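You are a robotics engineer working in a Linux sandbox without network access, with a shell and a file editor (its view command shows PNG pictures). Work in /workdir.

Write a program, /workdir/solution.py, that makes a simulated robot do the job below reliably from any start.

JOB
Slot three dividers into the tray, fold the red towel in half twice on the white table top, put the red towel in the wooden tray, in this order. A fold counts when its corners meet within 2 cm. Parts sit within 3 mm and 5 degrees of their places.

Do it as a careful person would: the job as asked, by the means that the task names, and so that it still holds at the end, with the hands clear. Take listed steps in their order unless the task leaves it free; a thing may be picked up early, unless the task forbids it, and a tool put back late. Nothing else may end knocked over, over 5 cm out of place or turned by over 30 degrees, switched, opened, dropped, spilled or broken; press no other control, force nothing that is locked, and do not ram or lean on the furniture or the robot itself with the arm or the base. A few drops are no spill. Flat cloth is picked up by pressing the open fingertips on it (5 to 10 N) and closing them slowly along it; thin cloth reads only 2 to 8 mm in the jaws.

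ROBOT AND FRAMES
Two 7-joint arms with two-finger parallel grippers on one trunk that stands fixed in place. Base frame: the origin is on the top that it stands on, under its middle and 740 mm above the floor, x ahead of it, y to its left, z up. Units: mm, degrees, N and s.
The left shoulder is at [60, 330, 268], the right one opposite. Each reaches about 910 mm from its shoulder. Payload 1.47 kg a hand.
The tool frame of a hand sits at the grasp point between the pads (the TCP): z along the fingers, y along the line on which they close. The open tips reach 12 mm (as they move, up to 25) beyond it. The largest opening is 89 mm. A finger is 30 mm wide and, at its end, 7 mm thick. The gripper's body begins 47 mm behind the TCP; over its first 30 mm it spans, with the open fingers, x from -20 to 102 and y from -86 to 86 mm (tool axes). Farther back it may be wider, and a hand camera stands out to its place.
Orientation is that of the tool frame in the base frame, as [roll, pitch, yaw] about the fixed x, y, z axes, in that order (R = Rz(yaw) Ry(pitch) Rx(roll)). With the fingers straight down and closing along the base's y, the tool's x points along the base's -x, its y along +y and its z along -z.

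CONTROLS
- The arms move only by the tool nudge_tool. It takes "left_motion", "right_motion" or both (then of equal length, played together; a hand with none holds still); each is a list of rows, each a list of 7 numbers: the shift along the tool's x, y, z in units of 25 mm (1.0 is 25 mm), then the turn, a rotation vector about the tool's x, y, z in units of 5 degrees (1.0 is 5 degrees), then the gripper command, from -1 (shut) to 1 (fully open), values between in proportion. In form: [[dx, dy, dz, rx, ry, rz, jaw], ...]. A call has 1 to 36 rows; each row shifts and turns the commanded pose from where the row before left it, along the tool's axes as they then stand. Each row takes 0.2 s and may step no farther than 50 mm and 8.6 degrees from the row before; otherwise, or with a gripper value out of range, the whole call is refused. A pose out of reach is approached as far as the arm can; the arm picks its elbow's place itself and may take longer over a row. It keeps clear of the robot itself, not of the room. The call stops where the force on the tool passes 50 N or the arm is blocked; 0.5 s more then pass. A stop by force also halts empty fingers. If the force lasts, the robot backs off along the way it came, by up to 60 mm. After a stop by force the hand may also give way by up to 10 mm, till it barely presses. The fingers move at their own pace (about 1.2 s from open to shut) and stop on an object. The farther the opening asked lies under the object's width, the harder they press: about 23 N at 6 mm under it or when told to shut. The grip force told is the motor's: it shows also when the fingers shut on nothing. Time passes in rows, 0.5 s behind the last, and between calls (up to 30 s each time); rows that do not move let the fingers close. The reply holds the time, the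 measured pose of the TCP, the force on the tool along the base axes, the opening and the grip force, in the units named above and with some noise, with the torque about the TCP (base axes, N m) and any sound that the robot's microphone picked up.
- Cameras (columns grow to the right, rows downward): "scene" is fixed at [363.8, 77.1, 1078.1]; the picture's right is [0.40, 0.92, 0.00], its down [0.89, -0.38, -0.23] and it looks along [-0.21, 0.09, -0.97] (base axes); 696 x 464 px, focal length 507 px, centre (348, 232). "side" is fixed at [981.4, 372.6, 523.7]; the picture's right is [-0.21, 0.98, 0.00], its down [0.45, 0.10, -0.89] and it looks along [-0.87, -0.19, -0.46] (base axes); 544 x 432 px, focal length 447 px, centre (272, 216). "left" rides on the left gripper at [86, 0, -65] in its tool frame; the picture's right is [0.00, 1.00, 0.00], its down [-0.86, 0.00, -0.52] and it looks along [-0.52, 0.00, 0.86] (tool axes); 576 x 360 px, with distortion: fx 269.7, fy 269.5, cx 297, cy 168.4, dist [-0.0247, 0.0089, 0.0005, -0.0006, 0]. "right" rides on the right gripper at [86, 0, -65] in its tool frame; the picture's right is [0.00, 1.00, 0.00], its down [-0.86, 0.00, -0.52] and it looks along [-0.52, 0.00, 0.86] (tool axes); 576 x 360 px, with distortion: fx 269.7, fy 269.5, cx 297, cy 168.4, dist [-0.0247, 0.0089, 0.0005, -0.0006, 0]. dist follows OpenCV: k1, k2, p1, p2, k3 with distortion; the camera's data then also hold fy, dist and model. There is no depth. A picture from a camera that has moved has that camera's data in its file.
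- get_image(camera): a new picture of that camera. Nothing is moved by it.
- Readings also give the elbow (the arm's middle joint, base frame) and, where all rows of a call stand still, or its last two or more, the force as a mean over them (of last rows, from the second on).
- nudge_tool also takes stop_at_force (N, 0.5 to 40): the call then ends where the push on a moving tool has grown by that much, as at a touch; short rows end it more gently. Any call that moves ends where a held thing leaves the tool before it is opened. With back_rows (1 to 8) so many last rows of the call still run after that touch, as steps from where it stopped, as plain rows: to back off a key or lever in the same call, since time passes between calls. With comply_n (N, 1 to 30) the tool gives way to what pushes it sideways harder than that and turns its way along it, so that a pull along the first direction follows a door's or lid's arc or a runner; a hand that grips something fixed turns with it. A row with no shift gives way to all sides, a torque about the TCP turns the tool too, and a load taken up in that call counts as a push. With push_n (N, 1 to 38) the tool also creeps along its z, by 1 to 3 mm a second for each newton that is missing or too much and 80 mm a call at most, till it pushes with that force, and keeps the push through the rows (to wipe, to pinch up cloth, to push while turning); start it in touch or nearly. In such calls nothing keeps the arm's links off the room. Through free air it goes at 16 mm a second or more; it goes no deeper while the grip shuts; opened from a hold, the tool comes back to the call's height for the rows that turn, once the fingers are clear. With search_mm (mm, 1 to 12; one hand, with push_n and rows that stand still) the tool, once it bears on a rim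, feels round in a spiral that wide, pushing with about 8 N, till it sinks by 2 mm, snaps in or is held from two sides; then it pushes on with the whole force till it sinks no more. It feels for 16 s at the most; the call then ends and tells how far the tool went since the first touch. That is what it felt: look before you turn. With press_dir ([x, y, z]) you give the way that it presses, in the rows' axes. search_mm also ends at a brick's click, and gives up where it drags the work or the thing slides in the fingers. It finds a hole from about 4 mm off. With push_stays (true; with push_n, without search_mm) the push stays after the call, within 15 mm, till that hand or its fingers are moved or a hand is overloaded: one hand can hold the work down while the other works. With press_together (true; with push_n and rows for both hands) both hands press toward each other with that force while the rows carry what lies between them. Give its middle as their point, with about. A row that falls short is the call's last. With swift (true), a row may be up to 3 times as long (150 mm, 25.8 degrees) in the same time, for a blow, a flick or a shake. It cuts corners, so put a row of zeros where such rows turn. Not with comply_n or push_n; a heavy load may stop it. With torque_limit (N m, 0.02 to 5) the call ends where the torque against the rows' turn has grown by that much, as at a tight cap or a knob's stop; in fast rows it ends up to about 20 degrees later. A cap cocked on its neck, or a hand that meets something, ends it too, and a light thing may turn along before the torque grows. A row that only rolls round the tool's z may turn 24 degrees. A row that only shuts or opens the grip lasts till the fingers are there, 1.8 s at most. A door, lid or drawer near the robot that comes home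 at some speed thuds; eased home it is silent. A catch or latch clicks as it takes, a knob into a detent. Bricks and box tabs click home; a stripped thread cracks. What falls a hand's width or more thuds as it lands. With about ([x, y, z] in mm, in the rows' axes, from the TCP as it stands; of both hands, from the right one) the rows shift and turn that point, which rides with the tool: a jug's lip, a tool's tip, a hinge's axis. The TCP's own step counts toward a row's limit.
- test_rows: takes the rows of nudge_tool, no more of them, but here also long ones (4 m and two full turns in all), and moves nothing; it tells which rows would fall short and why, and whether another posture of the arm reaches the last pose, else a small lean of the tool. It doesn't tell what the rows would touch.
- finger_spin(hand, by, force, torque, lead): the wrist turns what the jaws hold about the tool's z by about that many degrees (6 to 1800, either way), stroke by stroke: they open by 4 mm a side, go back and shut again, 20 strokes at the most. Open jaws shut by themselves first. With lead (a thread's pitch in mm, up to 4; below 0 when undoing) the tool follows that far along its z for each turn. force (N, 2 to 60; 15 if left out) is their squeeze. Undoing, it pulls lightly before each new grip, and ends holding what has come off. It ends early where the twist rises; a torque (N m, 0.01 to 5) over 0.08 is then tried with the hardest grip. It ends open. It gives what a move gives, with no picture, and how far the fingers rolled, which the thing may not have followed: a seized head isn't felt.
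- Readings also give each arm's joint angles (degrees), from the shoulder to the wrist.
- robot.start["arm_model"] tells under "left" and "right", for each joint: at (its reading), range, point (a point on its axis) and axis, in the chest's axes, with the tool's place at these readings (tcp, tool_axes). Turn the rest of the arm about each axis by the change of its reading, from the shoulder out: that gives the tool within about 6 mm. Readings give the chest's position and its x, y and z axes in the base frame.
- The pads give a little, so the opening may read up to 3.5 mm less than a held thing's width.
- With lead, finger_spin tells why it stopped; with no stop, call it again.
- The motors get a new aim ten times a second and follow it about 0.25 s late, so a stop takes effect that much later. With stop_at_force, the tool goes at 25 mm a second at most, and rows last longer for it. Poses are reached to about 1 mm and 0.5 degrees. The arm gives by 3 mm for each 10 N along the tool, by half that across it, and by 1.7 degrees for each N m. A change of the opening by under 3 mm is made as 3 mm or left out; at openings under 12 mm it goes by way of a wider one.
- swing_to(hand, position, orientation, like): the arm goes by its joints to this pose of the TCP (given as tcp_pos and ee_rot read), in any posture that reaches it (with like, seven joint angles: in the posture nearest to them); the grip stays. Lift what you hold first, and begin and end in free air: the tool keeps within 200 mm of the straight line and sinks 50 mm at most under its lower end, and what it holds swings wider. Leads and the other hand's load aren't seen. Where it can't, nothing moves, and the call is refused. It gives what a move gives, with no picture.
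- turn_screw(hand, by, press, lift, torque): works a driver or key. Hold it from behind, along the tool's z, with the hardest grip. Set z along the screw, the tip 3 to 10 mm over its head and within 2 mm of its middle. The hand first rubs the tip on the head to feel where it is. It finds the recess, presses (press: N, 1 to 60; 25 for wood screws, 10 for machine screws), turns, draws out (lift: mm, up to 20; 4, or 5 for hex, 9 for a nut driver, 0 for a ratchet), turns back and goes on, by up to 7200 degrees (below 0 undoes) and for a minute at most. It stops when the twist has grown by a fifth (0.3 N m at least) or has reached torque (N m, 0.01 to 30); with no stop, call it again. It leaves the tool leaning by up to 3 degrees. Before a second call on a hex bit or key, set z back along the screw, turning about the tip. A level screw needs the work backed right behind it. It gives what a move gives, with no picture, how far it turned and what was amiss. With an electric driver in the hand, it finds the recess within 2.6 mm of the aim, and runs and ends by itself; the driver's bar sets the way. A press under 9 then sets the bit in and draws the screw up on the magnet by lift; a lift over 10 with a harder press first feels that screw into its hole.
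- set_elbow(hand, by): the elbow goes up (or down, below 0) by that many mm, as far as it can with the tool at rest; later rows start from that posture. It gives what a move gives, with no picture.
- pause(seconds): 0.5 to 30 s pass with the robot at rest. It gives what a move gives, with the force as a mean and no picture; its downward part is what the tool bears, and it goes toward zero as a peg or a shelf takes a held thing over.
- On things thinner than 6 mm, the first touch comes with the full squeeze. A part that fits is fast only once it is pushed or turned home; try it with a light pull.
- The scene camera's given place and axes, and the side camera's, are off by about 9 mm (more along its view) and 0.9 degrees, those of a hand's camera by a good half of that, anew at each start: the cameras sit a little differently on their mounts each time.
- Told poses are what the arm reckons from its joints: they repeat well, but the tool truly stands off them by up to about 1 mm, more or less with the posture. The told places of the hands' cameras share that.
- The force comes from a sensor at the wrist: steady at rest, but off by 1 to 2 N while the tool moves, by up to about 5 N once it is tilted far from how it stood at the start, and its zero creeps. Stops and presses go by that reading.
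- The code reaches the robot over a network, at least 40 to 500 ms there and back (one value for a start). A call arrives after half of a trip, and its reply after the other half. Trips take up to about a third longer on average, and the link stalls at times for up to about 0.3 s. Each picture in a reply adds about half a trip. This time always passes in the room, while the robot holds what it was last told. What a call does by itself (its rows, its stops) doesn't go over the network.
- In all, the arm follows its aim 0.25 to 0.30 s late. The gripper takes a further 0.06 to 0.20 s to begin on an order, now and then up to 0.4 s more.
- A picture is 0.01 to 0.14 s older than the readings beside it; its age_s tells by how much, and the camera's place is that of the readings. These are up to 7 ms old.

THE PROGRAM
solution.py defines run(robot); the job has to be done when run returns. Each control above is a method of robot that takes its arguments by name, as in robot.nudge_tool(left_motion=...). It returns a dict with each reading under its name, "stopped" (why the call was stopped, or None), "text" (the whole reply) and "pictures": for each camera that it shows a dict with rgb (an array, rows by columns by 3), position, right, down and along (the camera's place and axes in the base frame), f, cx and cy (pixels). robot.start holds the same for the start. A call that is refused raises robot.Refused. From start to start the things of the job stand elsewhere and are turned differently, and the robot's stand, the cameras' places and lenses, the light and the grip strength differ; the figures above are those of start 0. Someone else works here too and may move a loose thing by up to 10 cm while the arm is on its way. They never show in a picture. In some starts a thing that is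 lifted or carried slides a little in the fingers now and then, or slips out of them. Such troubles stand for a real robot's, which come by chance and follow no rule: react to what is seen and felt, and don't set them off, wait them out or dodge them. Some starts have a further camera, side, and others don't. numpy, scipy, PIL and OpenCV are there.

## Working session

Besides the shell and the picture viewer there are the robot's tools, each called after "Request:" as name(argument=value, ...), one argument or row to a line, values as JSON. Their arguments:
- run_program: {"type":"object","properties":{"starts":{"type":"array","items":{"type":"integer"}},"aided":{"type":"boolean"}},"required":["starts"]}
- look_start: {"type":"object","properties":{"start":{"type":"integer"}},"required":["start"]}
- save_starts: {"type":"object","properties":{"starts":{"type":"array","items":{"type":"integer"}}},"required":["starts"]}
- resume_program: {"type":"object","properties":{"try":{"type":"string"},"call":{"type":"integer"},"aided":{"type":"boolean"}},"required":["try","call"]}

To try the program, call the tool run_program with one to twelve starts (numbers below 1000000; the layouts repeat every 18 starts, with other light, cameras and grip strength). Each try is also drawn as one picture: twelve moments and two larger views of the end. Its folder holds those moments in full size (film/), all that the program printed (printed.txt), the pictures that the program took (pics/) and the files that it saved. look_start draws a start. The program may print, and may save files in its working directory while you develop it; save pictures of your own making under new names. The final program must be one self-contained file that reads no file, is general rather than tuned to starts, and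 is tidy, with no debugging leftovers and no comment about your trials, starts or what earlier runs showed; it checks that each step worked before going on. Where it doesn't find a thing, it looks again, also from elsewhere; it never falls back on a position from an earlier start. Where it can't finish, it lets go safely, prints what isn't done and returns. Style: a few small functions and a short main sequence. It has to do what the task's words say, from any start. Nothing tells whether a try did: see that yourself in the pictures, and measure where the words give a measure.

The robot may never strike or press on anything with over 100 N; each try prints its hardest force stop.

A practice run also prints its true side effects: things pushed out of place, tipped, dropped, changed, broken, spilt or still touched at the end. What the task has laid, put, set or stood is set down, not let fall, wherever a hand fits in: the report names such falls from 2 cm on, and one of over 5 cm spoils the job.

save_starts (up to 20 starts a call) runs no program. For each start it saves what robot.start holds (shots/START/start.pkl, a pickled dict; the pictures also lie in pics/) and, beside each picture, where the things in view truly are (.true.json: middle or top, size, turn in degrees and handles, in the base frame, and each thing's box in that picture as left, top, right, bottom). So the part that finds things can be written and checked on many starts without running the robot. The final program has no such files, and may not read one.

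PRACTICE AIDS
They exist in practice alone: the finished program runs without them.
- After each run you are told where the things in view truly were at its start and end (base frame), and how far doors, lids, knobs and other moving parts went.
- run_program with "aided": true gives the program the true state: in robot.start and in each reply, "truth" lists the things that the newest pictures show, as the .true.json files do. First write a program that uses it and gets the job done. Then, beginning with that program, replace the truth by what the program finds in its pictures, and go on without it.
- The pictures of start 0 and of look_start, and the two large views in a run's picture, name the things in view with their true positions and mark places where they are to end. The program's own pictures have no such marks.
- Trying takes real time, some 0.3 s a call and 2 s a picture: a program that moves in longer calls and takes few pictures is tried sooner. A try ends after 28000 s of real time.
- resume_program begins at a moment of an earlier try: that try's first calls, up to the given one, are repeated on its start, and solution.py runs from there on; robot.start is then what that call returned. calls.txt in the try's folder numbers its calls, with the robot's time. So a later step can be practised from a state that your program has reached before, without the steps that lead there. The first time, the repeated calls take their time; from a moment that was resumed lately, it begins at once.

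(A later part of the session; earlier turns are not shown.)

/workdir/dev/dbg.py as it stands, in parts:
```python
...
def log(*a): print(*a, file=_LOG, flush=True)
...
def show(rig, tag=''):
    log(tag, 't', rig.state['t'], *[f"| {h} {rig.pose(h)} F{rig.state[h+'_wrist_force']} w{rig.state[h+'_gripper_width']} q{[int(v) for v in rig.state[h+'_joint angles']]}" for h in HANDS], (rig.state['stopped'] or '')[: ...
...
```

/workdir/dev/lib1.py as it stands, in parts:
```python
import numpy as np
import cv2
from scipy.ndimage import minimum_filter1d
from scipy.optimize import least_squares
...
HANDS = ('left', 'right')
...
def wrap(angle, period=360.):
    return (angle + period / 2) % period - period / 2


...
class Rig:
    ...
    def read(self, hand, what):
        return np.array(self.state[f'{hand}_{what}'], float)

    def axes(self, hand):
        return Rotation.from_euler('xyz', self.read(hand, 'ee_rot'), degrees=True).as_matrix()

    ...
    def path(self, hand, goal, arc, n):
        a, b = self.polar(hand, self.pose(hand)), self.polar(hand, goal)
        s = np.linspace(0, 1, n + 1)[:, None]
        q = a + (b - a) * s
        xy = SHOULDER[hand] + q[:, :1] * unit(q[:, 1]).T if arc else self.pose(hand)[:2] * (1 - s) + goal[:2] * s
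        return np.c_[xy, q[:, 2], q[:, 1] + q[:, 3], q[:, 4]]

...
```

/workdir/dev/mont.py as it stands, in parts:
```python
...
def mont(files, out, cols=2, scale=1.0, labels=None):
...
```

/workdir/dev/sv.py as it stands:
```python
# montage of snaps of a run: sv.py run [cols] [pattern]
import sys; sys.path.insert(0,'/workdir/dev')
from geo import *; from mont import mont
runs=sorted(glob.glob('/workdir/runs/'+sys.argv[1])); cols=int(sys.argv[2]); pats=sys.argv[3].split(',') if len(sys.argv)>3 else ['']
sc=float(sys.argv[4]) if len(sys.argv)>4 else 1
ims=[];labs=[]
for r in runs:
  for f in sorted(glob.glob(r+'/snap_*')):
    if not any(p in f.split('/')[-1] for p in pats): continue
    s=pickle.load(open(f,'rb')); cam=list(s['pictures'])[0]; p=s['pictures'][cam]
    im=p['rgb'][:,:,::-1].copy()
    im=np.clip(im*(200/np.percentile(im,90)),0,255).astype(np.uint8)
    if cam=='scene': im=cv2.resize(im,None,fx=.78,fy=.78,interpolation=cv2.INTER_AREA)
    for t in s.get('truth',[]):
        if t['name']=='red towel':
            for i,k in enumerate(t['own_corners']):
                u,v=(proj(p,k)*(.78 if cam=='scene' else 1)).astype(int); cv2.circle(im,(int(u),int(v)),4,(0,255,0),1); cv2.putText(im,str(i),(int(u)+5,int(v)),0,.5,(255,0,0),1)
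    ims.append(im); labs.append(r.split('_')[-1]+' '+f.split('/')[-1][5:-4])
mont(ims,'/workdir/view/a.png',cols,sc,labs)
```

```bash
cd /workdir; python3 dev/sv.py '007_start2' 3 ''; cat dev/e6.py dev/l7.py | head -80
```

```text
def run(robot):
    g = Rig(robot)
    T = [t for t in things(g, 'wooden tray') if 'centre' in t][0]; tray = np.array(T['centre'])
    free = np.array([t for t in things(g, 'wooden tray') if 'top' in t][0]['top'])
    D = things(g, 'tray divider')
    near, far = HANDS if tray[1] > 0 else HANDS[::-1]
    sg = np.sign(tray[1]); ax = np.sign(tray[0] - free[0])
    g.move({h: g.view_pose(h, SHOULDER[h] + [340, 0], 520, 0, 10) for h in HANDS}, arc=True); show(g)
    for h in HANDS: snap(g, h, 'survey')
    g.move({h: g.view_pose(h, SHOULDER[h] + [370, 0], 280, 0, 30) for h in HANDS}, arc=True); show(g)
    for h in HANDS: snap(g, h, 'fingers')
    g.move({far: g.view_pose(far, SHOULDER[far] + [340, 0], 520, 0, 10)}, arc=True)
    def heading(xy, line): 
        az = bearing(np.array(xy[:2]) - SHOULDER[near]); return az + wrap(line - az, 180)
    def over(xy, h, z, pitch, back):
        return np.r_[np.r_[np.array(xy[:2]) + unit(h) * back, z] - attitude(h, pitch) @ [86, 0, -65], h, pitch]
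    for k, d in enumerate(sorted(D, key=lambda d: -sg * d['centre'][1])):
        c = np.array(d['centre']); h = heading(c, d['yaw'])
        g.jaw[near] = 89
        g.move({near: over(c, h, 260, 25, 35)}, arc=True); show(g, 'view'); snap(g, near, f'div{k}')
        g.jaw[near] = 26
        g.move({near: [*c[:2], 100, h, 0]}); g.move({near: [*c[:2], 55, h, 0]}, step=15); show(g, 'down')
        g.grip({near: 0}); show(g, 'grip'); log(things(g, 'tray divider'))
        g.move({near: [*c[:2], 100, h, 0]}, step=10); g.move({near: [*c[:2], 180, h, 0]}); snap(g, near, f'held{k}')
        s = tray[:2] + [ax * (145 - 35 * k), 0]; h = heading(s, 90)
        g.move({near: over(s, h, 260, 25, 35)}, arc=True); show(g, 'view'); snap(g, near, f'slot{k}')
        g.move({near: [*s, 105, h, 0]}); show(g, 'hover'); g.move({near: [*s, 95, h, 0]}); show(g, 'hover'); snap(g, near, f'hover{k}'); log(things(g, 'tray divider'))
        g.move({near: [*s, 50, h, 0]}, step=3, stop_at_force=4); show(g, 'in'); log(g.state[near + '_wrist_torque']); log(things(g, 'tray divider'))
        g.grip({near: 22}); g.move({near: [*s, 180, h, 0]}, step=20)
    g.move({near: over(s, h, 260, 25, 35)}); snap(g, near, 'done')
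import sys,re,ast
d=sys.argv[1]; h=sys.argv[2]
for l in open(d+'/log.txt'):
    if l.startswith('[{'):
        print('    ',[(t['centre'],t['yaw'],t['tilt']) for t in ast.literal_eval(l)])
    elif '|' in l:
        p=l.strip().split('|'); print(p[0],p[1] if h=='left' else p[2], '' if h!='left' else p[2][p[2].rfind(']')+1:][:50])
    else: print('    ',l.strip())
```

View /workdir/view/a.png

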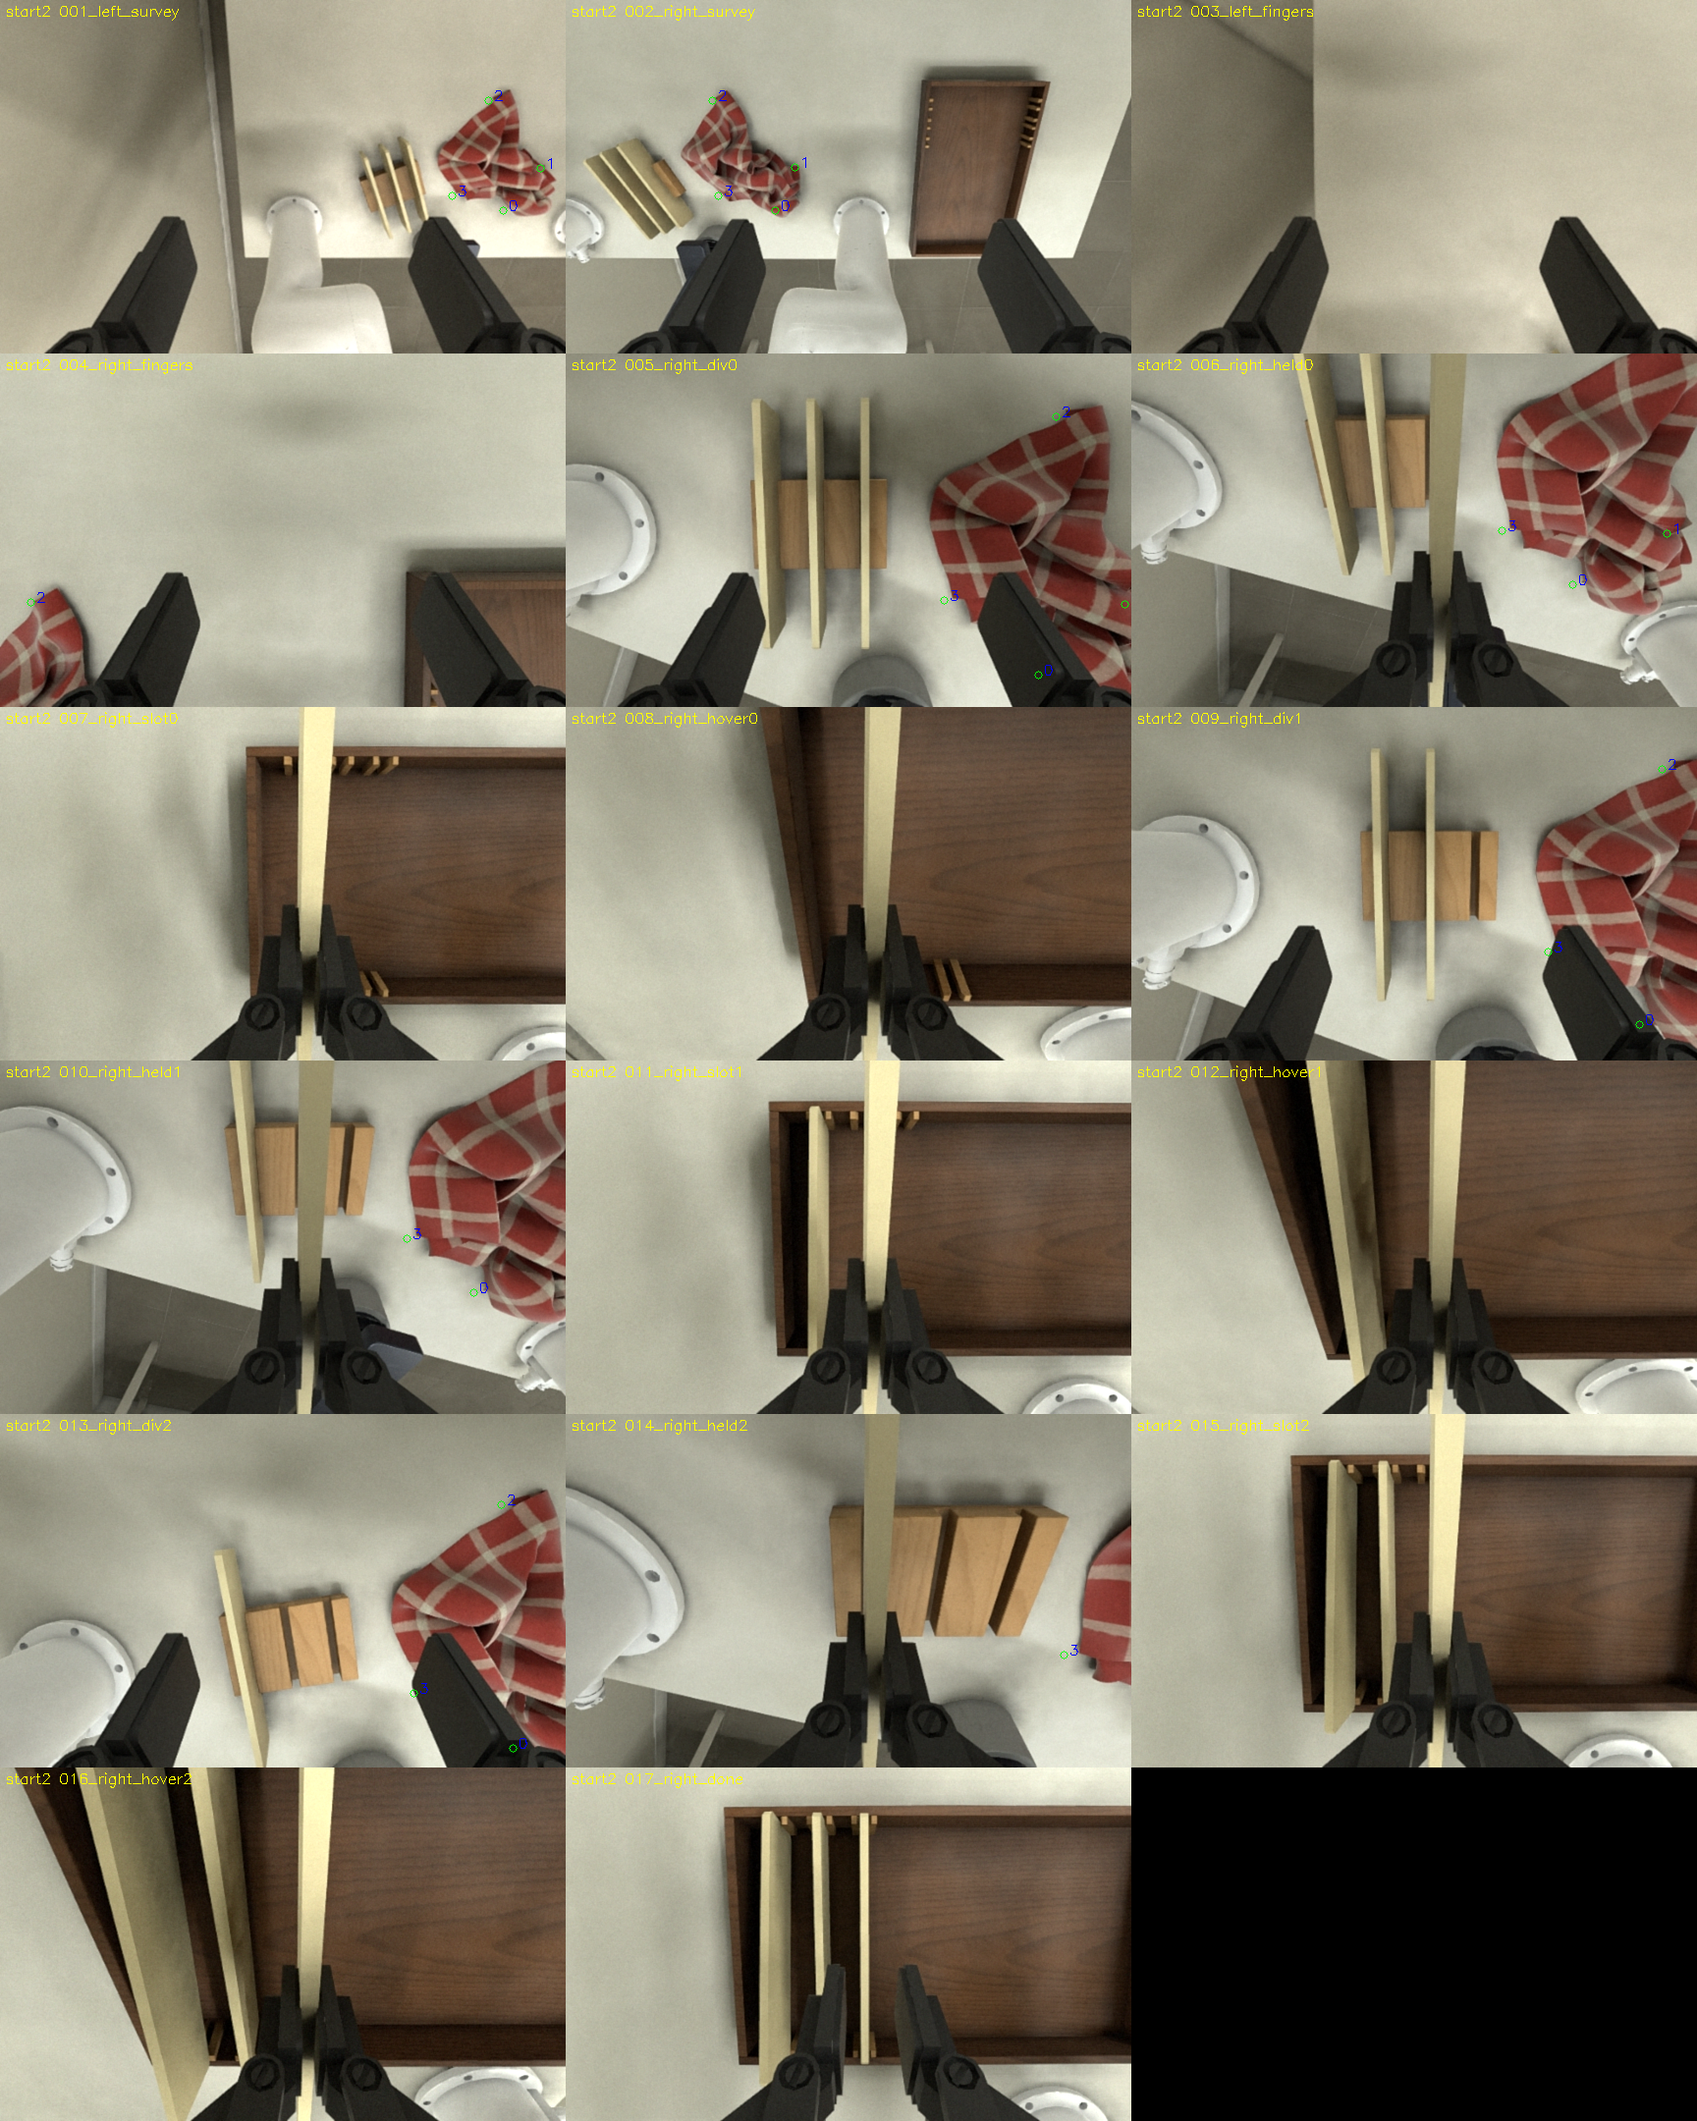

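```bash
cd /workdir; python3 - <<'E'
import sys; sys.path.insert(0,'/workdir/dev')
from geo import *
from scipy.spatial.transform import Rotation
np.set_printoptions(precision=2)
R0=np.array([[0,1,0],[-.856,0,-.517],[-.517,0,.856]]); R0[1:]/=np.linalg.norm(R0[1])
for st in (1,2):
  for f in [f'shots/{st}/start.pkl']+sorted(glob.glob(f'runs/007_start{st}/snap*right*'))[:10]:
    S=pickle.load(open(f,'rb')); h='right'
    p=S['pictures'][h]; R=Rotation.from_euler('xyz',S[h+'_ee_rot'],degrees=True).as_matrix(); t=np.array(S[h+'_tcp_pos'])
    M=np.array([p['right'],p['down'],p['along']])@R
    print(f[-22:],R.T@(np.array(p['position'])-t),Rotation.from_matrix(M.T@R0).as_rotvec(degrees=True),p.get('age_s'),S[h+'_ee_rot'])
print({k:v for k,v in p.items() if k!='rgb'})
E
```

```text
shots/1/start.pkl [ 86.77  -0.46 -64.7 ] [-0.08  0.05 -0.06] 0.037 [-179.9, 0.2, 179.9]
p_002_right_survey.pkl [ 84.82   0.03 -64.65] [ 0.08 -0.04 -0.11] 0.039 [-180.0, -10.0, 0.1]
_004_right_fingers.pkl [ 85.41   0.79 -64.28] [ 0.04 -0.02 -0.08] 0.045 [179.9, -29.9, -0.3]
nap_005_right_div0.pkl [ 85.39   0.71 -64.89] [ 0.07 -0.15 -0.02] 0.026 [180.0, -25.0, -14.5]
ap_006_right_held0.pkl [ 85.8    0.65 -64.56] [-0.06 -0.05  0.06] 0.044 [-179.6, 0.1, -15.0]
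ap_007_right_slot0.pkl [ 86.24   1.02 -64.26] [-0.06 -0.03  0.01] 0.044 [179.8, -16.4, -64.0]
p_008_right_hover0.pkl [ 86.7    1.04 -64.  ] [ 0.01 -0.05 -0.06] 0.046 [179.7, 0.0, -90.0]
nap_009_right_div1.pkl [ 84.49   1.02 -65.01] [ 0.12 -0.17 -0.15] 0.029 [-180.0, -25.2, -15.6]
ap_010_right_held1.pkl [ 85.03   0.75 -64.55] [ 0.04 -0.08 -0.1 ] 0.026 [-179.9, 0.1, -15.3]
ap_011_right_slot1.pkl [ 86.6    0.82 -64.12] [-0.04 -0.04  0.01] 0.049 [-179.5, -25.0, -89.8]
p_012_right_hover1.pkl [ 87.1    0.86 -64.5 ] [-0.1  -0.04 -0.05] 0.039 [179.9, 0.0, -89.9]
shots/2/start.pkl [ 85.5  -0.4 -64.5] [-0.12  0.05 -0.09] 0.018 [180.0, 0.0, -180.0]
p_002_right_survey.pkl [ 87.07  -0.1  -64.53] [ 0.09 -0.04 -0.06] 0.044 [180.0, -10.1, 0.0]
_004_right_fingers.pkl [ 86.92  -0.08 -64.14] [ 0.1   0.05 -0.02] 0.046 [-180.0, -29.6, -0.1]
nap_005_right_div0.pkl [ 86.87   0.75 -63.68] [ 0.19 -0.08  0.04] 0.019 [-180.0, -25.3, 22.2]
ap_006_right_held0.pkl [ 87.37   0.24 -64.55] [ 0.08 -0.05 -0.09] 0.019 [-179.9, 0.1, 21.9]
ap_007_right_slot0.pkl [ 86.2   -1.14 -64.18] [-0.1  -0.14 -0.11] 0.034 [-179.8, -25.0, -89.9]
p_008_right_hover0.pkl [ 85.9   -0.72 -64.3 ] [-0.09 -0.11 -0.1 ] 0.04 [-179.8, 0.0, -89.8]
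nap_009_right_div1.pkl [ 86.92   0.53 -63.7 ] [ 0.17 -0.04 -0.09] 0.04 [179.6, -24.7, 22.2]
ap_010_right_held1.pkl [ 87.33   0.39 -64.45] [ 0.04 -0.08 -0.04] 0.04 [-179.8, -0.1, 22.0]
ap_011_right_slot1.pkl [ 86.35  -1.3  -64.49] [ 0.01 -0.17 -0.13] 0.036 [179.8, -25.3, -89.8]
p_012_right_hover1.pkl [ 86.28  -1.02 -64.51] [-0.04 -0.13 -0.02] 0.046 [179.8, 0.2, -89.9]
{'position': array([ 288.7, -636.7,  158.6]), 'right': array([-1., -0.,  0.]), 'down': array([0.  , 0.85, 0.52]), 'along': array([-0.  ,  0.52, -0.85]), 'f': 269.7, 'cx': 297.0, 'cy': 168.4, 'fy': 269.5, 'dist': array([-0.02,  0.01,  0.  , -0.  ,  0.  ]), 'model': 'radial', 'age_s': 0.046}
```

```bash
cd /workdir; cat > dev/cam.py <<'E'


# ---------------------------------------------------------------- cameras
LENS_AT = np.array([86., 0., -64.5])
LENS_AXES = np.array([[0., 1., 0.], [-.856, 0., -.517], [-.517, 0., .856]])
FINGER = np.array([[[-12.6, 43.67, -20], [-12.6, 43.67, 6]], [[-10, 43.73, 11.2], [10, 43.55, 10.92]],
                   [[16.8, 46.9, 10.5], [16.8, 48.9, 10.55]], [[17.5, 50.3, 7], [17.5, 50.3, 0]],
                   [[10, 56.8, -9], [10, 56.9, -18]]])       # outline of an open finger as its camera sees it


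def turn(rotvec):
    return Rotation.from_rotvec(rotvec, degrees=True).as_matrix()


class Picture:
    def __init__(self, data, position, axes):
        self.data, self.position, self.axes = data, position, axes

    @cached_property
    def gray(self):
        return cv2.GaussianBlur(self.data['rgb'].astype(np.float32).mean(2), (0, 0), .6)

    @cached_property
    def colour(self):
        """Per pixel: log brightness, redness and yellowness, all zero on the white table."""
        L = np.log(cv2.GaussianBlur(self.data['rgb'].astype(np.float32), (0, 0), .7) + 4)
        light, red, yellow = L.mean(2), L[..., 0] - L[..., 1], L[..., 1] - L[..., 2]
        white = light > np.percentile(light, 80)
        return [c - np.median(c[white]) for c in (light, red, yellow)]

    def project(self, points):
        d = self.data
        Y = (points - self.position) @ self.axes.T
        x, y = (Y[..., i] / np.maximum(Y[..., 2], 1e-3) for i in (0, 1))
        k1, k2, p1, p2, _ = d['dist']
        r2 = np.minimum(x * x + y * y, 4)
        g = 1 + r2 * (k1 + r2 * k2)
        return np.stack([d['f'] * (x * g + 2 * p1 * x * y + p2 * (r2 + 2 * x * x)) + d['cx'],
                         d['fy'] * (y * g + p1 * (r2 + 2 * y * y) + 2 * p2 * x * y) + d['cy']], -1)

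    def hit(self, pixels, z):
        """Points at height z that these pixels show."""
        d = self.data
        K = np.array([[d['f'], 0, d['cx']], [0, d['fy'], d['cy']], [0, 0, 1]])
        flat = cv2.undistortPoints(np.array(pixels, float).reshape(-1, 1, 2), K, np.array(d['dist'], float))[:, 0]
        rays = np.c_[flat, np.ones(len(flat))] @ self.axes
        return self.position + rays * ((z - self.position[2]) / rays[:, 2:])


def pick(image, pixels):
    """Values of an image at pixel places; NaN outside of it."""
    flat = pixels.reshape(-1, 2).T[::-1]
    return map_coordinates(image, flat, order=1, cval=np.nan).reshape(pixels.shape[:-1])


def along(segments, spacing):
    """Points on line segments, and for each a point a little farther on."""
    points = [(a + (b - a) * s, a + (b - a) * (s + .001)) for a, b in segments
              for n in [int(np.linalg.norm(b - a) / spacing) + 2] for s in (np.arange(n) + .5) / n]
    return np.array(points).transpose(1, 0, 2)


def normals(pixels, onward):
    t = onward - pixels
    return t[:, ::-1] * [1, -1] / np.linalg.norm(t, axis=1, keepdims=True)


def steepest(image, pixels, normal, reach):
    """Places near `pixels` where the image rises most steeply along `normal`, and that slope."""
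    s = np.arange(-reach - .5, reach + .6, .25)
    profile = pick(image, pixels[:, None] + normal[:, None] * s[:, None])
    slope = gaussian_filter1d(np.nan_to_num(np.gradient(profile, .25, axis=1)), 2.5, axis=1)
    k, i = slope[:, 1:-1].argmax(1) + 1, np.arange(len(pixels))
    a, b, c = slope[i, k - 1], slope[i, k], slope[i, k + 1]
    offset = s[k] + .25 * np.clip((a - c) / np.minimum(2 * (a - 2 * b + c), -1e-9), -1, 1)
    return pixels + normal * offset[:, None], b * np.isfinite(profile).all(1)


def fit_edges(views, guess, reaches, prior, least):
    """Fit parameters so that model edges lie on rising edges of images; gives them and the share of edge found.

    `views` lists (image, model); model(q) gives pixels on the edges and pixels a little farther on, clockwise.
    """
    q = np.array(guess, float)
    for reach in reaches:
        found = []
        for image, model in views:
            pixels, onward = model(q)
            normal = normals(pixels, onward)
            found.append((model, normal, *steepest(image, pixels, normal, reach)))

        def miss(p):
            return np.concatenate([((model(p)[0] - seen) * normal).sum(1) * (slope > least)
                                   for model, normal, seen, slope in found] + [(p - guess) * prior])

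        fit = least_squares(miss, q, loss='cauchy', f_scale=reach / 6, diff_step=1e-5, max_nfev=30)
        q = fit.x
    slopes = np.concatenate([f[3] for f in found])
    return q, np.sum((slopes > least) & (np.abs(fit.fun[:len(slopes)]) < .8)) / max(1, np.sum(slopes != 0))


def find_mount(shots):
    """Shift and turn of a hand camera on its mount, from pictures of its own open fingers."""
    outline = along(np.r_[FINGER, FINGER[:, ::-1] * [1, -1, 1]], 1.2)

    def model(m):
        return Picture(shots[0], LENS_AT + m[:3], LENS_AXES @ turn(m[3:]).T).project(outline)

    images = [Picture(shot, None, None).gray for shot in shots]
    light, normal = np.log(np.max(images, axis=0) + 5), normals(*model(np.zeros(6)))

    def contrast(m):
        pixels = model(m)[0]
        return np.nansum(np.minimum(pick(light, pixels + 4 * normal) - pick(light, pixels - 4 * normal), .4))

    shifts = product(range(-14, 15, 2), range(-14, 15, 2), range(-12, 13, 4))
    guess = max((np.r_[LENS_AXES.T @ shift, 0, 0, 0] for shift in shifts), key=contrast)
    return fit_edges([(image, model) for image in images], guess, (7, 4, 2.5), [0, 0, 0, .6, .6, .6], 3)


def box_outline(pic, centre, axes, size):
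    """The edges of a box that bound it in a picture, clockwise, in the box's own axes."""
    corners = np.array(list(product((-.5, .5), repeat=3))) * size
    Y = (centre + corners @ axes.T - pic.position) @ pic.axes.T
    hull = cv2.convexHull((Y[:, :2] / Y[:, 2:]).astype(np.float32), returnPoints=False)[:, 0]
    return np.stack([corners[hull], corners[np.roll(hull, -1)]], 1)
E
sed -i 's/^import numpy as np$/from functools import cached_property\nfrom itertools import product\n\nimport numpy as np/; s/^from scipy.ndimage import minimum_filter1d/from scipy.ndimage import gaussian_filter1d, map_coordinates, minimum_filter1d/' dev/lib1.py
cat > dev/t4.py <<'E'
import sys,pickle,glob,time
exec(open('/workdir/dev/lib1.py').read()+open('/workdir/dev/cam.py').read())
np.set_printoptions(precision=2,suppress=True,linewidth=200)
def mk(S,h,m):
    p=S['pictures'][h]; R=np.array([p['right'],p['down'],p['along']]).T@LENS_AXES
    return Picture(p,np.array(S[h+'_tcp_pos'])+R@(LENS_AT+m[:3]),LENS_AXES@turn(m[3:]).T@R.T)
if __name__=='__main__':
  for run in sorted(glob.glob('runs/00[67]_*')):
    st=int(run.split('start')[1]); S0=pickle.load(open(f'shots/{st}/start.pkl','rb'))
    fs=sorted(glob.glob(run+'/snap_*')); M={}
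    T=[t for f in fs for t in pickle.load(open(f,'rb')).get('truth',[]) if t['name']=='wooden tray' and 'centre' in t][0]
    h='left' if T['centre'][1]>0 else 'right'
    t=time.time(); m,share=find_mount([S0['pictures'][h],pickle.load(open([f for f in fs if h+'_survey' in f][0],'rb'))['pictures'][h]])
    out=[]
    for f in fs:
        if h not in f or not any(k in f for k in ('survey','_tray','slot0','done')): continue
        S=pickle.load(open(f,'rb')); pic=mk(S,h,m); T=[t for t in S['truth'] if t['name']=='wooden tray' and 'centre' in t][0]
        q0=np.r_[T['centre'][:2],wrap(T['yaw']-90,180)]
        E=along(box_outline(pic,np.r_[q0[:2],20],turn([0,0,q0[2]]),[376,216,40]),4)
        q,sh=fit_edges([(pic.gray,lambda q: pic.project(np.r_[q[:2],20]+E@turn([0,0,q[2]]).T))],q0,(8,4,2),0,5)
        out.append(f"{f.split('_')[-1][:-4]} {q-q0} {sh:.2f}")
    print(run[5:],m,round(share,2),round(time.time()-t,1),*out)
E
python3 dev/t4.py
```

```text
Traceback (most recent call last):
  File "/workdir/dev/t4.py", line 17, in <module>
    S=pickle.load(open(f,'rb')); pic=mk(S,h,m); T=[t for t in S['truth'] if t['name']=='wooden tray' and 'centre' in t][0]
                                     ~~^^^^^^^
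  File "/workdir/dev/t4.py", line 6, in mk
    return Picture(p,np.array(S[h+'_tcp_pos'])+R@(LENS_AT+m[:3]),LENS_AXES@turn(m[3:]).T@R.T)
                              ~^^^^^^^^^^^^^^
KeyError: 'left_tcp_pos'
```

```bash
cd /workdir; python3 - <<'E'
s=open('dev/t4.py').read()
s=s.replace("    return Picture(p,np.array(S[h+'_tcp_pos'])+R@(LENS_AT+m[:3])","    tcp=np.array(S[h+'_tcp_pos']) if h+'_tcp_pos' in S else p['position']-R@LENS_AT\n    return Picture(p,tcp+R@(LENS_AT+m[:3])")
open('dev/t4.py','w').write(s)
E
python3 dev/t4.py
```

```text
Traceback (most recent call last):
  File "/workdir/dev/t4.py", line 18, in <module>
    S=pickle.load(open(f,'rb')); pic=mk(S,h,m); T=[t for t in S['truth'] if t['name']=='wooden tray' and 'centre' in t][0]
                                                  ~~~~~~~~~~~~~~~~~~~~~~~~~~~~~~~~~~~~~~~~~~~~~~~~~~~~~~~~~~~~~~~~~~~~~^^^
IndexError: list index out of range
```

```bash
cd /workdir; python3 - <<'E'
s=open('dev/t4.py').read()
s=s.replace("T=[t for t in S['truth'] if t['name']=='wooden tray' and 'centre' in t][0]\n        q0","T=([t for t in S['truth'] if t['name']=='wooden tray' and 'centre' in t]+[T])[0]\n        q0")
open('dev/t4.py','w').write(s)
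E
python3 dev/t4.py
```

```text
006_start0 [-0.27  0.52  8.17  0.1  -0.31  0.26] 0.9 0.2 survey [ 1.35 -1.8  -0.06] 0.53 tray [4.14 0.08 0.41] 0.64
006_start1 [ 0.82 -0.8  -2.18  0.14 -0.31  0.3 ] 0.88 0.2 survey [6.67 1.81 0.18] 0.55 tray [ 2.33 -1.13 -0.38] 0.70
006_start10 [-5.45  2.76  3.32  0.07 -0.16 -0.38] 0.95 0.2 survey [-0.26 -0.42  0.02] 0.54 tray [1.98 0.46 0.44] 0.62
006_start13 [ 3.71 -2.43  1.06 -0.01  0.13 -0.34] 0.87 0.2 survey [-1.23 -0.53  0.05] 0.56 tray [1.4  0.76 0.4 ] 0.64
006_start16 [-0.25  0.05  1.26  0.08 -0.11  0.11] 0.97 0.2 survey [10.14  2.31 -0.06] 0.48 tray [ 3.32 -1.21 -0.33] 0.80
006_start17 [-1.6  -3.96  3.4  -0.38  0.07 -0.38] 0.9 0.2 survey [ 0.17  1.82 -0.1 ] 0.88 tray [1.62 2.32 0.3 ] 0.66
006_start2 [-4.02 -4.93  4.91  0.25 -0.35  0.28] 0.96 0.2 survey [9.42 1.74 0.11] 0.53 tray [ 2.46 -0.33  0.01] 0.66
006_start3 [-1.3  -1.42 -1.65  0.03 -0.16 -0.28] 0.89 0.2 survey [ 0.78 -0.95  0.14] 0.53 tray [3.71 0.02 0.52] 0.63
006_start4 [ 0.21  2.36 -1.38 -0.35  0.42  0.03] 0.96 0.2 survey [3.6  1.1  0.18] 0.68 tray [ 1.58 -1.44  0.01] 0.65
006_start6 [-3.54  2.71 -3.74  0.    0.37 -0.42] 0.96 0.2 survey [9.53 1.67 0.42] 0.45 tray [ 4.93 -1.95 -0.49] 0.60
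006_start8 [10.81 -2.27 -4.44 -0.22  0.18 -0.08] 0.95 0.2 survey [-0.42 -1.27  0.08] 0.53 tray [2.74 0.29 0.54] 0.59
006_start9 [-0.84 -0.46 -0.59  0.23  0.54 -0.14] 0.89 0.2 survey [-0.52 -0.53 -0.1 ] 0.65 tray [ 2.28  0.83 -0.05] 0.64
007_start0 [-0.27  0.52  8.17  0.1  -0.31  0.26] 0.9 0.2 survey [ 1.02 -1.96 -0.06] 0.53 slot0 [ 2.84 -0.12  0.05] 0.57 done [-0.14 -0.82  0.09] 0.53
007_start1 [ 0.8  -0.76 -2.22  0.15 -0.29  0.31] 0.88 0.2 survey [7.62 2.18 0.2 ] 0.54 slot0 [ 1.67 -0.49 -0.16] 0.68 done [-1.65  0.71  0.16] 0.57
007_start13 [ 3.71 -2.41  1.08 -0.    0.12 -0.34] 0.87 0.2 survey [-0.63 -1.39 -0.04] 0.55 slot0 [1.2  0.23 0.05] 0.60 done [ 1.41 -0.95  0.03] 0.57
007_start14 [-0.74  2.26  5.62 -0.29 -0.11 -0.75] 0.93 0.2 survey [3.78 0.44 0.24] 0.58 slot0 [-2.03  0.44  0.26] 0.37 done [-2.54  0.94  0.22] 0.60
007_start16 [-0.25  0.05  1.27  0.08 -0.11  0.11] 0.97 0.2 survey [ 8.91  2.99 -0.07] 0.61 slot0 [ 0.37 -0.57 -0.1 ] 0.42 done [ 0.76 -0.94 -0.18] 0.61
007_start17 [-1.6  -3.96  3.4  -0.38  0.07 -0.38] 0.9 0.2 survey [ 0.34  1.79 -0.1 ] 0.89 slot0 [-0.36  1.69  0.12] 0.52 done [0.13 3.65 0.12] 0.59
007_start2 [-4.02 -4.94  4.91  0.25 -0.36  0.28] 0.92 0.2 survey [9.24 2.51 0.42] 0.57 slot0 [-0.3   0.    0.08] 0.40 done [-0.79  0.24  0.09] 0.61
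007_start3 [-1.3  -1.42 -1.65  0.03 -0.16 -0.28] 0.89 0.2 survey [ 0.29 -0.66  0.14] 0.53 slot0 [1.99 0.09 0.19] 0.59 done [0.89 0.29 0.27] 0.61
007_start7 [ 3.35 -0.97  0.81  0.11 -0.47 -0.41] 0.94 0.2 survey [3.1  2.66 0.27] 0.59 slot0 [-0.69  0.91 -0.02] 0.41 done [-0.5   0.6   0.02] 0.60
007_start8 [10.81 -2.26 -4.41 -0.22  0.17 -0.08] 0.95 0.2 survey [-0.23 -1.31  0.05] 0.53 slot0 [ 1.19 -0.17  0.1 ] 0.49 done [-4.47  1.64  0.01] 0.50
```

```bash
cd /workdir; cat > dev/t5.py <<'E'
__name__='x'
exec(open('/workdir/dev/t4.py').read())
sys.path.insert(0,'dev'); from mont import mont
ims=[]
for run,pat in (('007_start2','right_survey'),('007_start2','done'),('007_start0','left_survey'),('006_start0','_tray')):
    st=int(run.split('start')[1]); S0=pickle.load(open(f'shots/{st}/start.pkl','rb'))
    f=[f for f in glob.glob('runs/'+run+'/snap*') if pat in f][0]; S=pickle.load(open(f,'rb')); h=list(S['pictures'])[0]
    m,_=find_mount([S0['pictures'][h]]); pic=mk(S,h,m); T=[t for t in S['truth'] if t['name']=='wooden tray' and 'centre' in t][0]; print(T)
    q=np.r_[T['centre'][:2],wrap(T['yaw']-90,180)]
    E=along(box_outline(pic,np.r_[q[:2],20],turn([0,0,q[2]]),[376,216,40]),4)
    im=cv2.resize(S['pictures'][h]['rgb'][:,:,::-1],None,fx=1.6,fy=1.6)
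    for u in (pic.project(np.r_[q[:2],20]+E[0]@turn([0,0,q[2]]).T)+.5)*1.6-.5: cv2.circle(im,tuple(u.round().astype(int).tolist()),1,(0,255,0),-1)
    ims.append(im)
mont(ims,'view/a.png',2)
E
python3 dev/t5.py
```

```text
Traceback (most recent call last):
  File "/workdir/dev/t5.py", line 8, in <module>
    m,_=find_mount([S0['pictures'][h]]); pic=mk(S,h,m); T=[t for t in S['truth'] if t['name']=='wooden tray' and 'centre' in t][0]; print(T)
                                                          ~~~~~~~~~~~~~~~~~~~~~~~~~~~~~~~~~~~~~~~~~~~~~~~~~~~~~~~~~~~~~~~~~~~~~^^^
IndexError: list index out of range
```

```bash
cd /workdir; sed -i "s/T=\[t for t in S\['truth'\] if t\['name'\]=='wooden tray' and 'centre' in t\]\[0\]/T=[t for g in [f]+sorted(glob.glob('runs\/'+run+'\/snap*')) for t in pickle.load(open(g,'rb'))['truth'] if t['name']=='wooden tray' and 'centre' in t][0]/" dev/t5.py; python3 dev/t5.py
```

```text
{'name': 'wooden tray', 'centre': [178.0, -550.0, 20.0], 'size': [216.0, 376.0, 40.0], 'yaw': -90.0, 'tilt': 0, 'foot_top_z': [0.0, 40.0]}
{'name': 'wooden tray', 'centre': [177.0, -550.0, 20.0], 'size': [216.0, 376.0, 40.0], 'yaw': -90.0, 'tilt': 0, 'foot_top_z': [0.0, 40.0]}
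{'name': 'wooden tray', 'centre': [222.0, 550.0, 20.0], 'size': [216.0, 376.0, 40.0], 'yaw': 90.0, 'tilt': 0, 'foot_top_z': [0.0, 40.0]}
{'name': 'wooden tray', 'centre': [222.0, 550.0, 20.0], 'size': [216.0, 376.0, 40.0], 'yaw': 90.0, 'tilt': 0, 'foot_top_z': [0.0, 40.0]}
```

View /workdir/view/a.png

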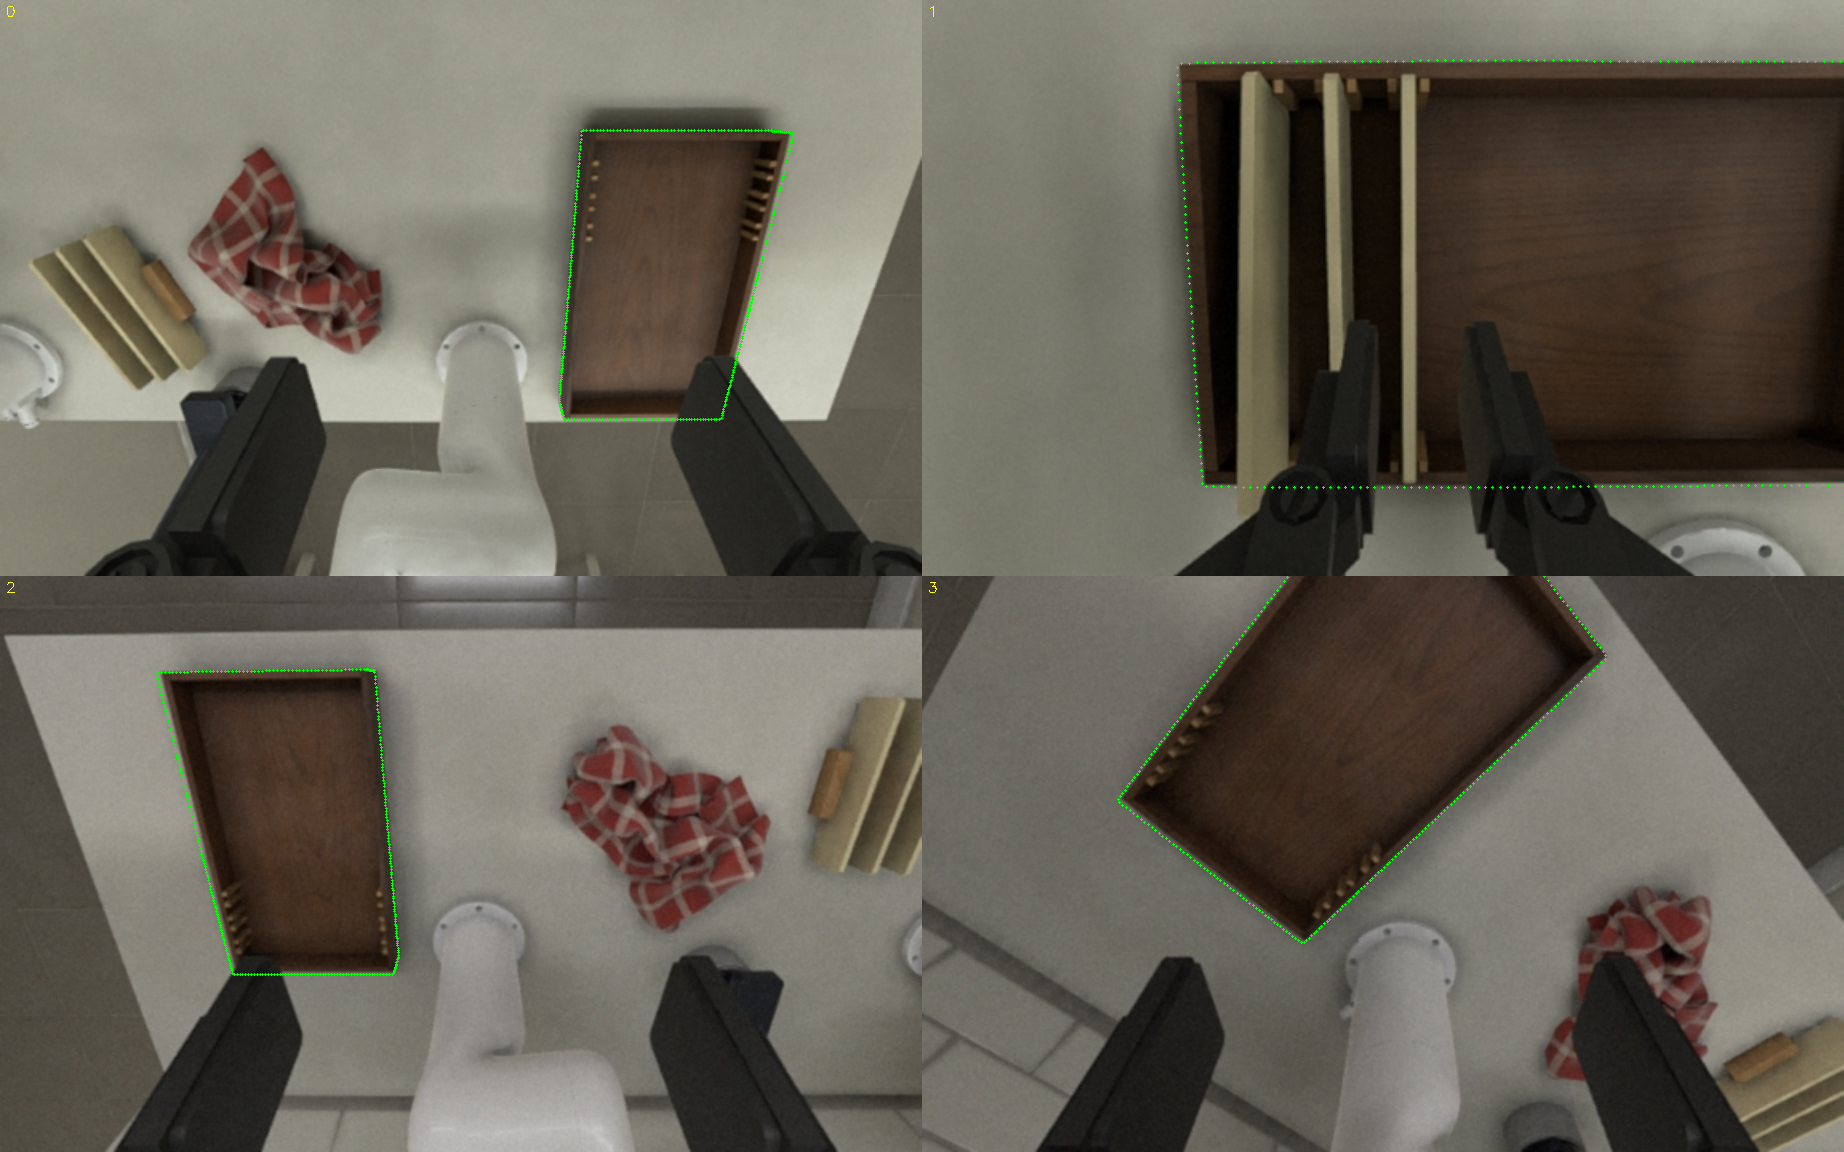

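```bash
cd /workdir; cat > dev/t6.py <<'E'
__name__='x'
exec(open('/workdir/dev/t4.py').read())
V=[]
for run in sorted(glob.glob('runs/00[67]_*')):
    st=int(run.split('start')[1]); S0=pickle.load(open(f'shots/{st}/start.pkl','rb'))
    fs=sorted(glob.glob(run+'/snap_*'))
    T=[t for f in fs for t in pickle.load(open(f,'rb')).get('truth',[]) if t['name']=='wooden tray' and 'centre' in t][0]
    h='left' if T['centre'][1]>0 else 'right'
    m,share=find_mount([S0['pictures'][h],pickle.load(open([f for f in fs if h+'_survey' in f][0],'rb'))['pictures'][h]])
    for f in fs:
        if h not in f or not any(k in f for k in ('survey','_tray','slot0')): continue
        S=pickle.load(open(f,'rb'))
        if h+'_tcp_pos' not in S: S[h+'_tcp_pos']=S['pictures'][h]['position']-np.array([S['pictures'][h][k] for k in ('right','down','along')]).T@LENS_AXES@LENS_AT
        V.append((run,f,S,h,m,np.r_[T['centre'][:2],20.]))
def model(v):
    run,f,S,h,m,c=v
    E=along(box_outline(mk(S,h,m),c,np.eye(3),[376,216,40]),6)/[376,216,40]
    return lambda q: mk(S,h,m+q[:6]).project(c+[0,0,q[8]/2]+E*([376,216,40]+q[6:9]))
views=[(np.log(mk(*v[2:5]).gray+5)*40,model(v)) for v in V]
for prior in ([1,50,1,50,1,50,.1,.1,50],[1,50,1,50,1,50,50,50,50],[50,50,50,50,50,50,.1,.1,50]):
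    q,sh=fit_edges(views,np.zeros(9),(2.5,1.5),np.array(prior),4); print(q,sh)
    out=[]
    for v,(im,_) in zip(V,views):
        run,f,S,h,m,c=v; pic=mk(S,h,m+q[:6]); size=[376,216,40]+q[6:9]
        E=along(box_outline(pic,c,np.eye(3),size),4)
        p,s=fit_edges([(im,lambda p: pic.project(c+np.r_[p[:2],0]+E@turn([0,0,p[2]]).T))],np.zeros(3),(2.5,1.5),0,4)
        out.append(np.r_[p,s])
    out=np.array(out)
    for k in ('survey','_tray','slot0'):
      for h in HANDS:
        sel=[k in v[1] and v[3]==h for v in V]; print('  ',k,h,out[sel].mean(0),out[sel].std(0))
E
python3 dev/t6.py
```

```text
[ 0.53  0.78 -3.2   0.06 -0.06  0.08 -0.52 -0.67 -0.84] 0.6328705999008428
   survey left [-0.16  0.24 -0.09  0.94] [0.79 1.46 0.1  0.01]
   survey right [-0.49  0.39  0.06  0.61] [0.86 0.54 0.12 0.06]
   _tray left [ 0.24  0.17 -0.05  1.  ] [0.96 0.73 0.07 0.  ]
   _tray right [ 0.23 -0.73 -0.02  0.9 ] [1.2  0.72 0.11 0.01]
   slot0 left [-0.31  0.26  0.02  0.54] [0.64 0.71 0.05 0.06]
   slot0 right [-0.43  0.12 -0.08  0.51] [0.8  0.53 0.15 0.2 ]
[ 0.51  0.77 -3.16  0.05 -0.05  0.08 -0.5  -0.65 -0.91] 0.6333663857213684
   survey left [-0.16  0.22 -0.09  0.94] [0.79 1.47 0.1  0.01]
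   survey right [0.11 0.41 0.06 0.62] [1.5  0.53 0.11 0.06]
   _tray left [ 0.26  0.17 -0.05  1.  ] [0.96 0.73 0.07 0.  ]
   _tray right [ 0.25 -0.73 -0.02  0.9 ] [1.2  0.72 0.11 0.01]
   slot0 left [-0.29  0.25  0.02  0.54] [0.64 0.71 0.05 0.06]
   slot0 right [-0.42  0.12 -0.08  0.51] [0.78 0.53 0.15 0.19]
[ 0.5   0.77 -3.17  0.05 -0.05  0.08 -0.51 -0.66 -0.91] 0.6333663857213684
   survey left [-0.15  0.22 -0.09  0.94] [0.79 1.47 0.1  0.01]
   survey right [-0.48  0.41  0.06  0.61] [0.86 0.54 0.12 0.06]
   _tray left [ 0.26  0.17 -0.05  1.  ] [0.96 0.73 0.07 0.  ]
   _tray right [ 0.25 -0.73 -0.02  0.9 ] [1.2  0.72 0.11 0.01]
   slot0 left [-0.29  0.25  0.02  0.54] [0.64 0.71 0.05 0.06]
   slot0 right [-0.42  0.13 -0.08  0.51] [0.78 0.53 0.15 0.19]
```

```bash
cd /workdir; cat > dev/t7.py <<'E'
exec(open('/workdir/dev/t6.py').read().split('def model')[0])
R=[]
for v in V:
    run,f,S,h,m,c=v; pic=mk(S,h,m); row=[]
    for a,b in (([-188,-108],[-188,108]),([188,108],[188,-108]),([-188,108],[188,108]),([188,-108],[-188,-108])):
        seg=np.array([[[*a,20.],[*b,20.]]]); E=along(seg,4)+c; u,w=pic.project(E); n=normals(u,w)
        out=np.r_[np.array(a)+b,0]/np.linalg.norm(np.array(a)+b)
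        if (pic.project(E[0]+out)-u)[5]@n[5]<0: n=-n
        if (pic.position-E[0,0])@out>0: row.append(np.nan); continue
        U,sl=steepest(pic.gray,u,n,2.5); ok=sl>6
        row.append(np.median((pic.hit(U[ok],40)-E[0][ok])@out) if ok.sum()>10 else np.nan)
    R.append(row)
R=np.array(R)
for k in ('survey','_tray','slot0'):
    for h in HANDS:
        sel=[k in v[1] and v[3]==h for v in V]; print(k,h,np.nanmean(R[sel],0),np.nanstd(R[sel],0),'len',R[sel][:,:2].sum(1),'wid',R[sel][:,2:].sum(1))
E
python3 dev/t7.py 2>&1 | grep -v Warn
```

```text
  sel=[k in v[1] and v[3]==h for v in V]; print(k,h,np.nanmean(R[sel],0),np.nanstd(R[sel],0),'len',R[sel][:,:2].sum(1),'wid',R[sel][:,2:].sum(1))
  var = nanvar(a, axis=axis, dtype=dtype, out=out, ddof=ddof,
survey left [-3.17  0.12 -2.93   nan] [1.57 0.81 1.9   nan] len [-5.51 -3.31 -2.6  -1.86 -3.82   nan -2.2  -3.69 -2.4  -1.78 -3.48   nan] wid [nan nan nan nan nan nan nan nan nan nan nan nan]
survey right [-5.47   nan   nan -3.03] [1.98  nan  nan 0.64] len [nan nan nan nan nan nan nan nan nan nan] wid [nan nan nan nan nan nan nan nan nan nan]
_tray left [-2.91 -0.72 -0.64 -1.79] [1.28 0.96 0.8  0.92] len [-4.33 -3.36 -3.37 -3.34 -3.84 -3.83 -3.35] wid [-2.34 -2.47 -2.36 -2.67 -2.41 -2.61 -2.14]
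_tray right [-3.03  0.91 -1.91  0.  ] [1.28 0.   1.   0.56] len [  nan -2.68   nan   nan   nan] wid [-2.01 -1.69 -1.49 -1.39 -2.94]
slot0 left [-1.39   nan  0.33 -2.48] [1.08  nan 0.73 0.45] len [nan nan nan nan nan] wid [-2.   -2.78 -1.08 -1.97 -2.91]
slot0 right [  nan -0.7  -2.02 -0.27] [ nan 0.99 0.53 0.62] len [nan nan nan nan nan] wid [  nan -2.8  -2.11 -1.99 -2.23]
```

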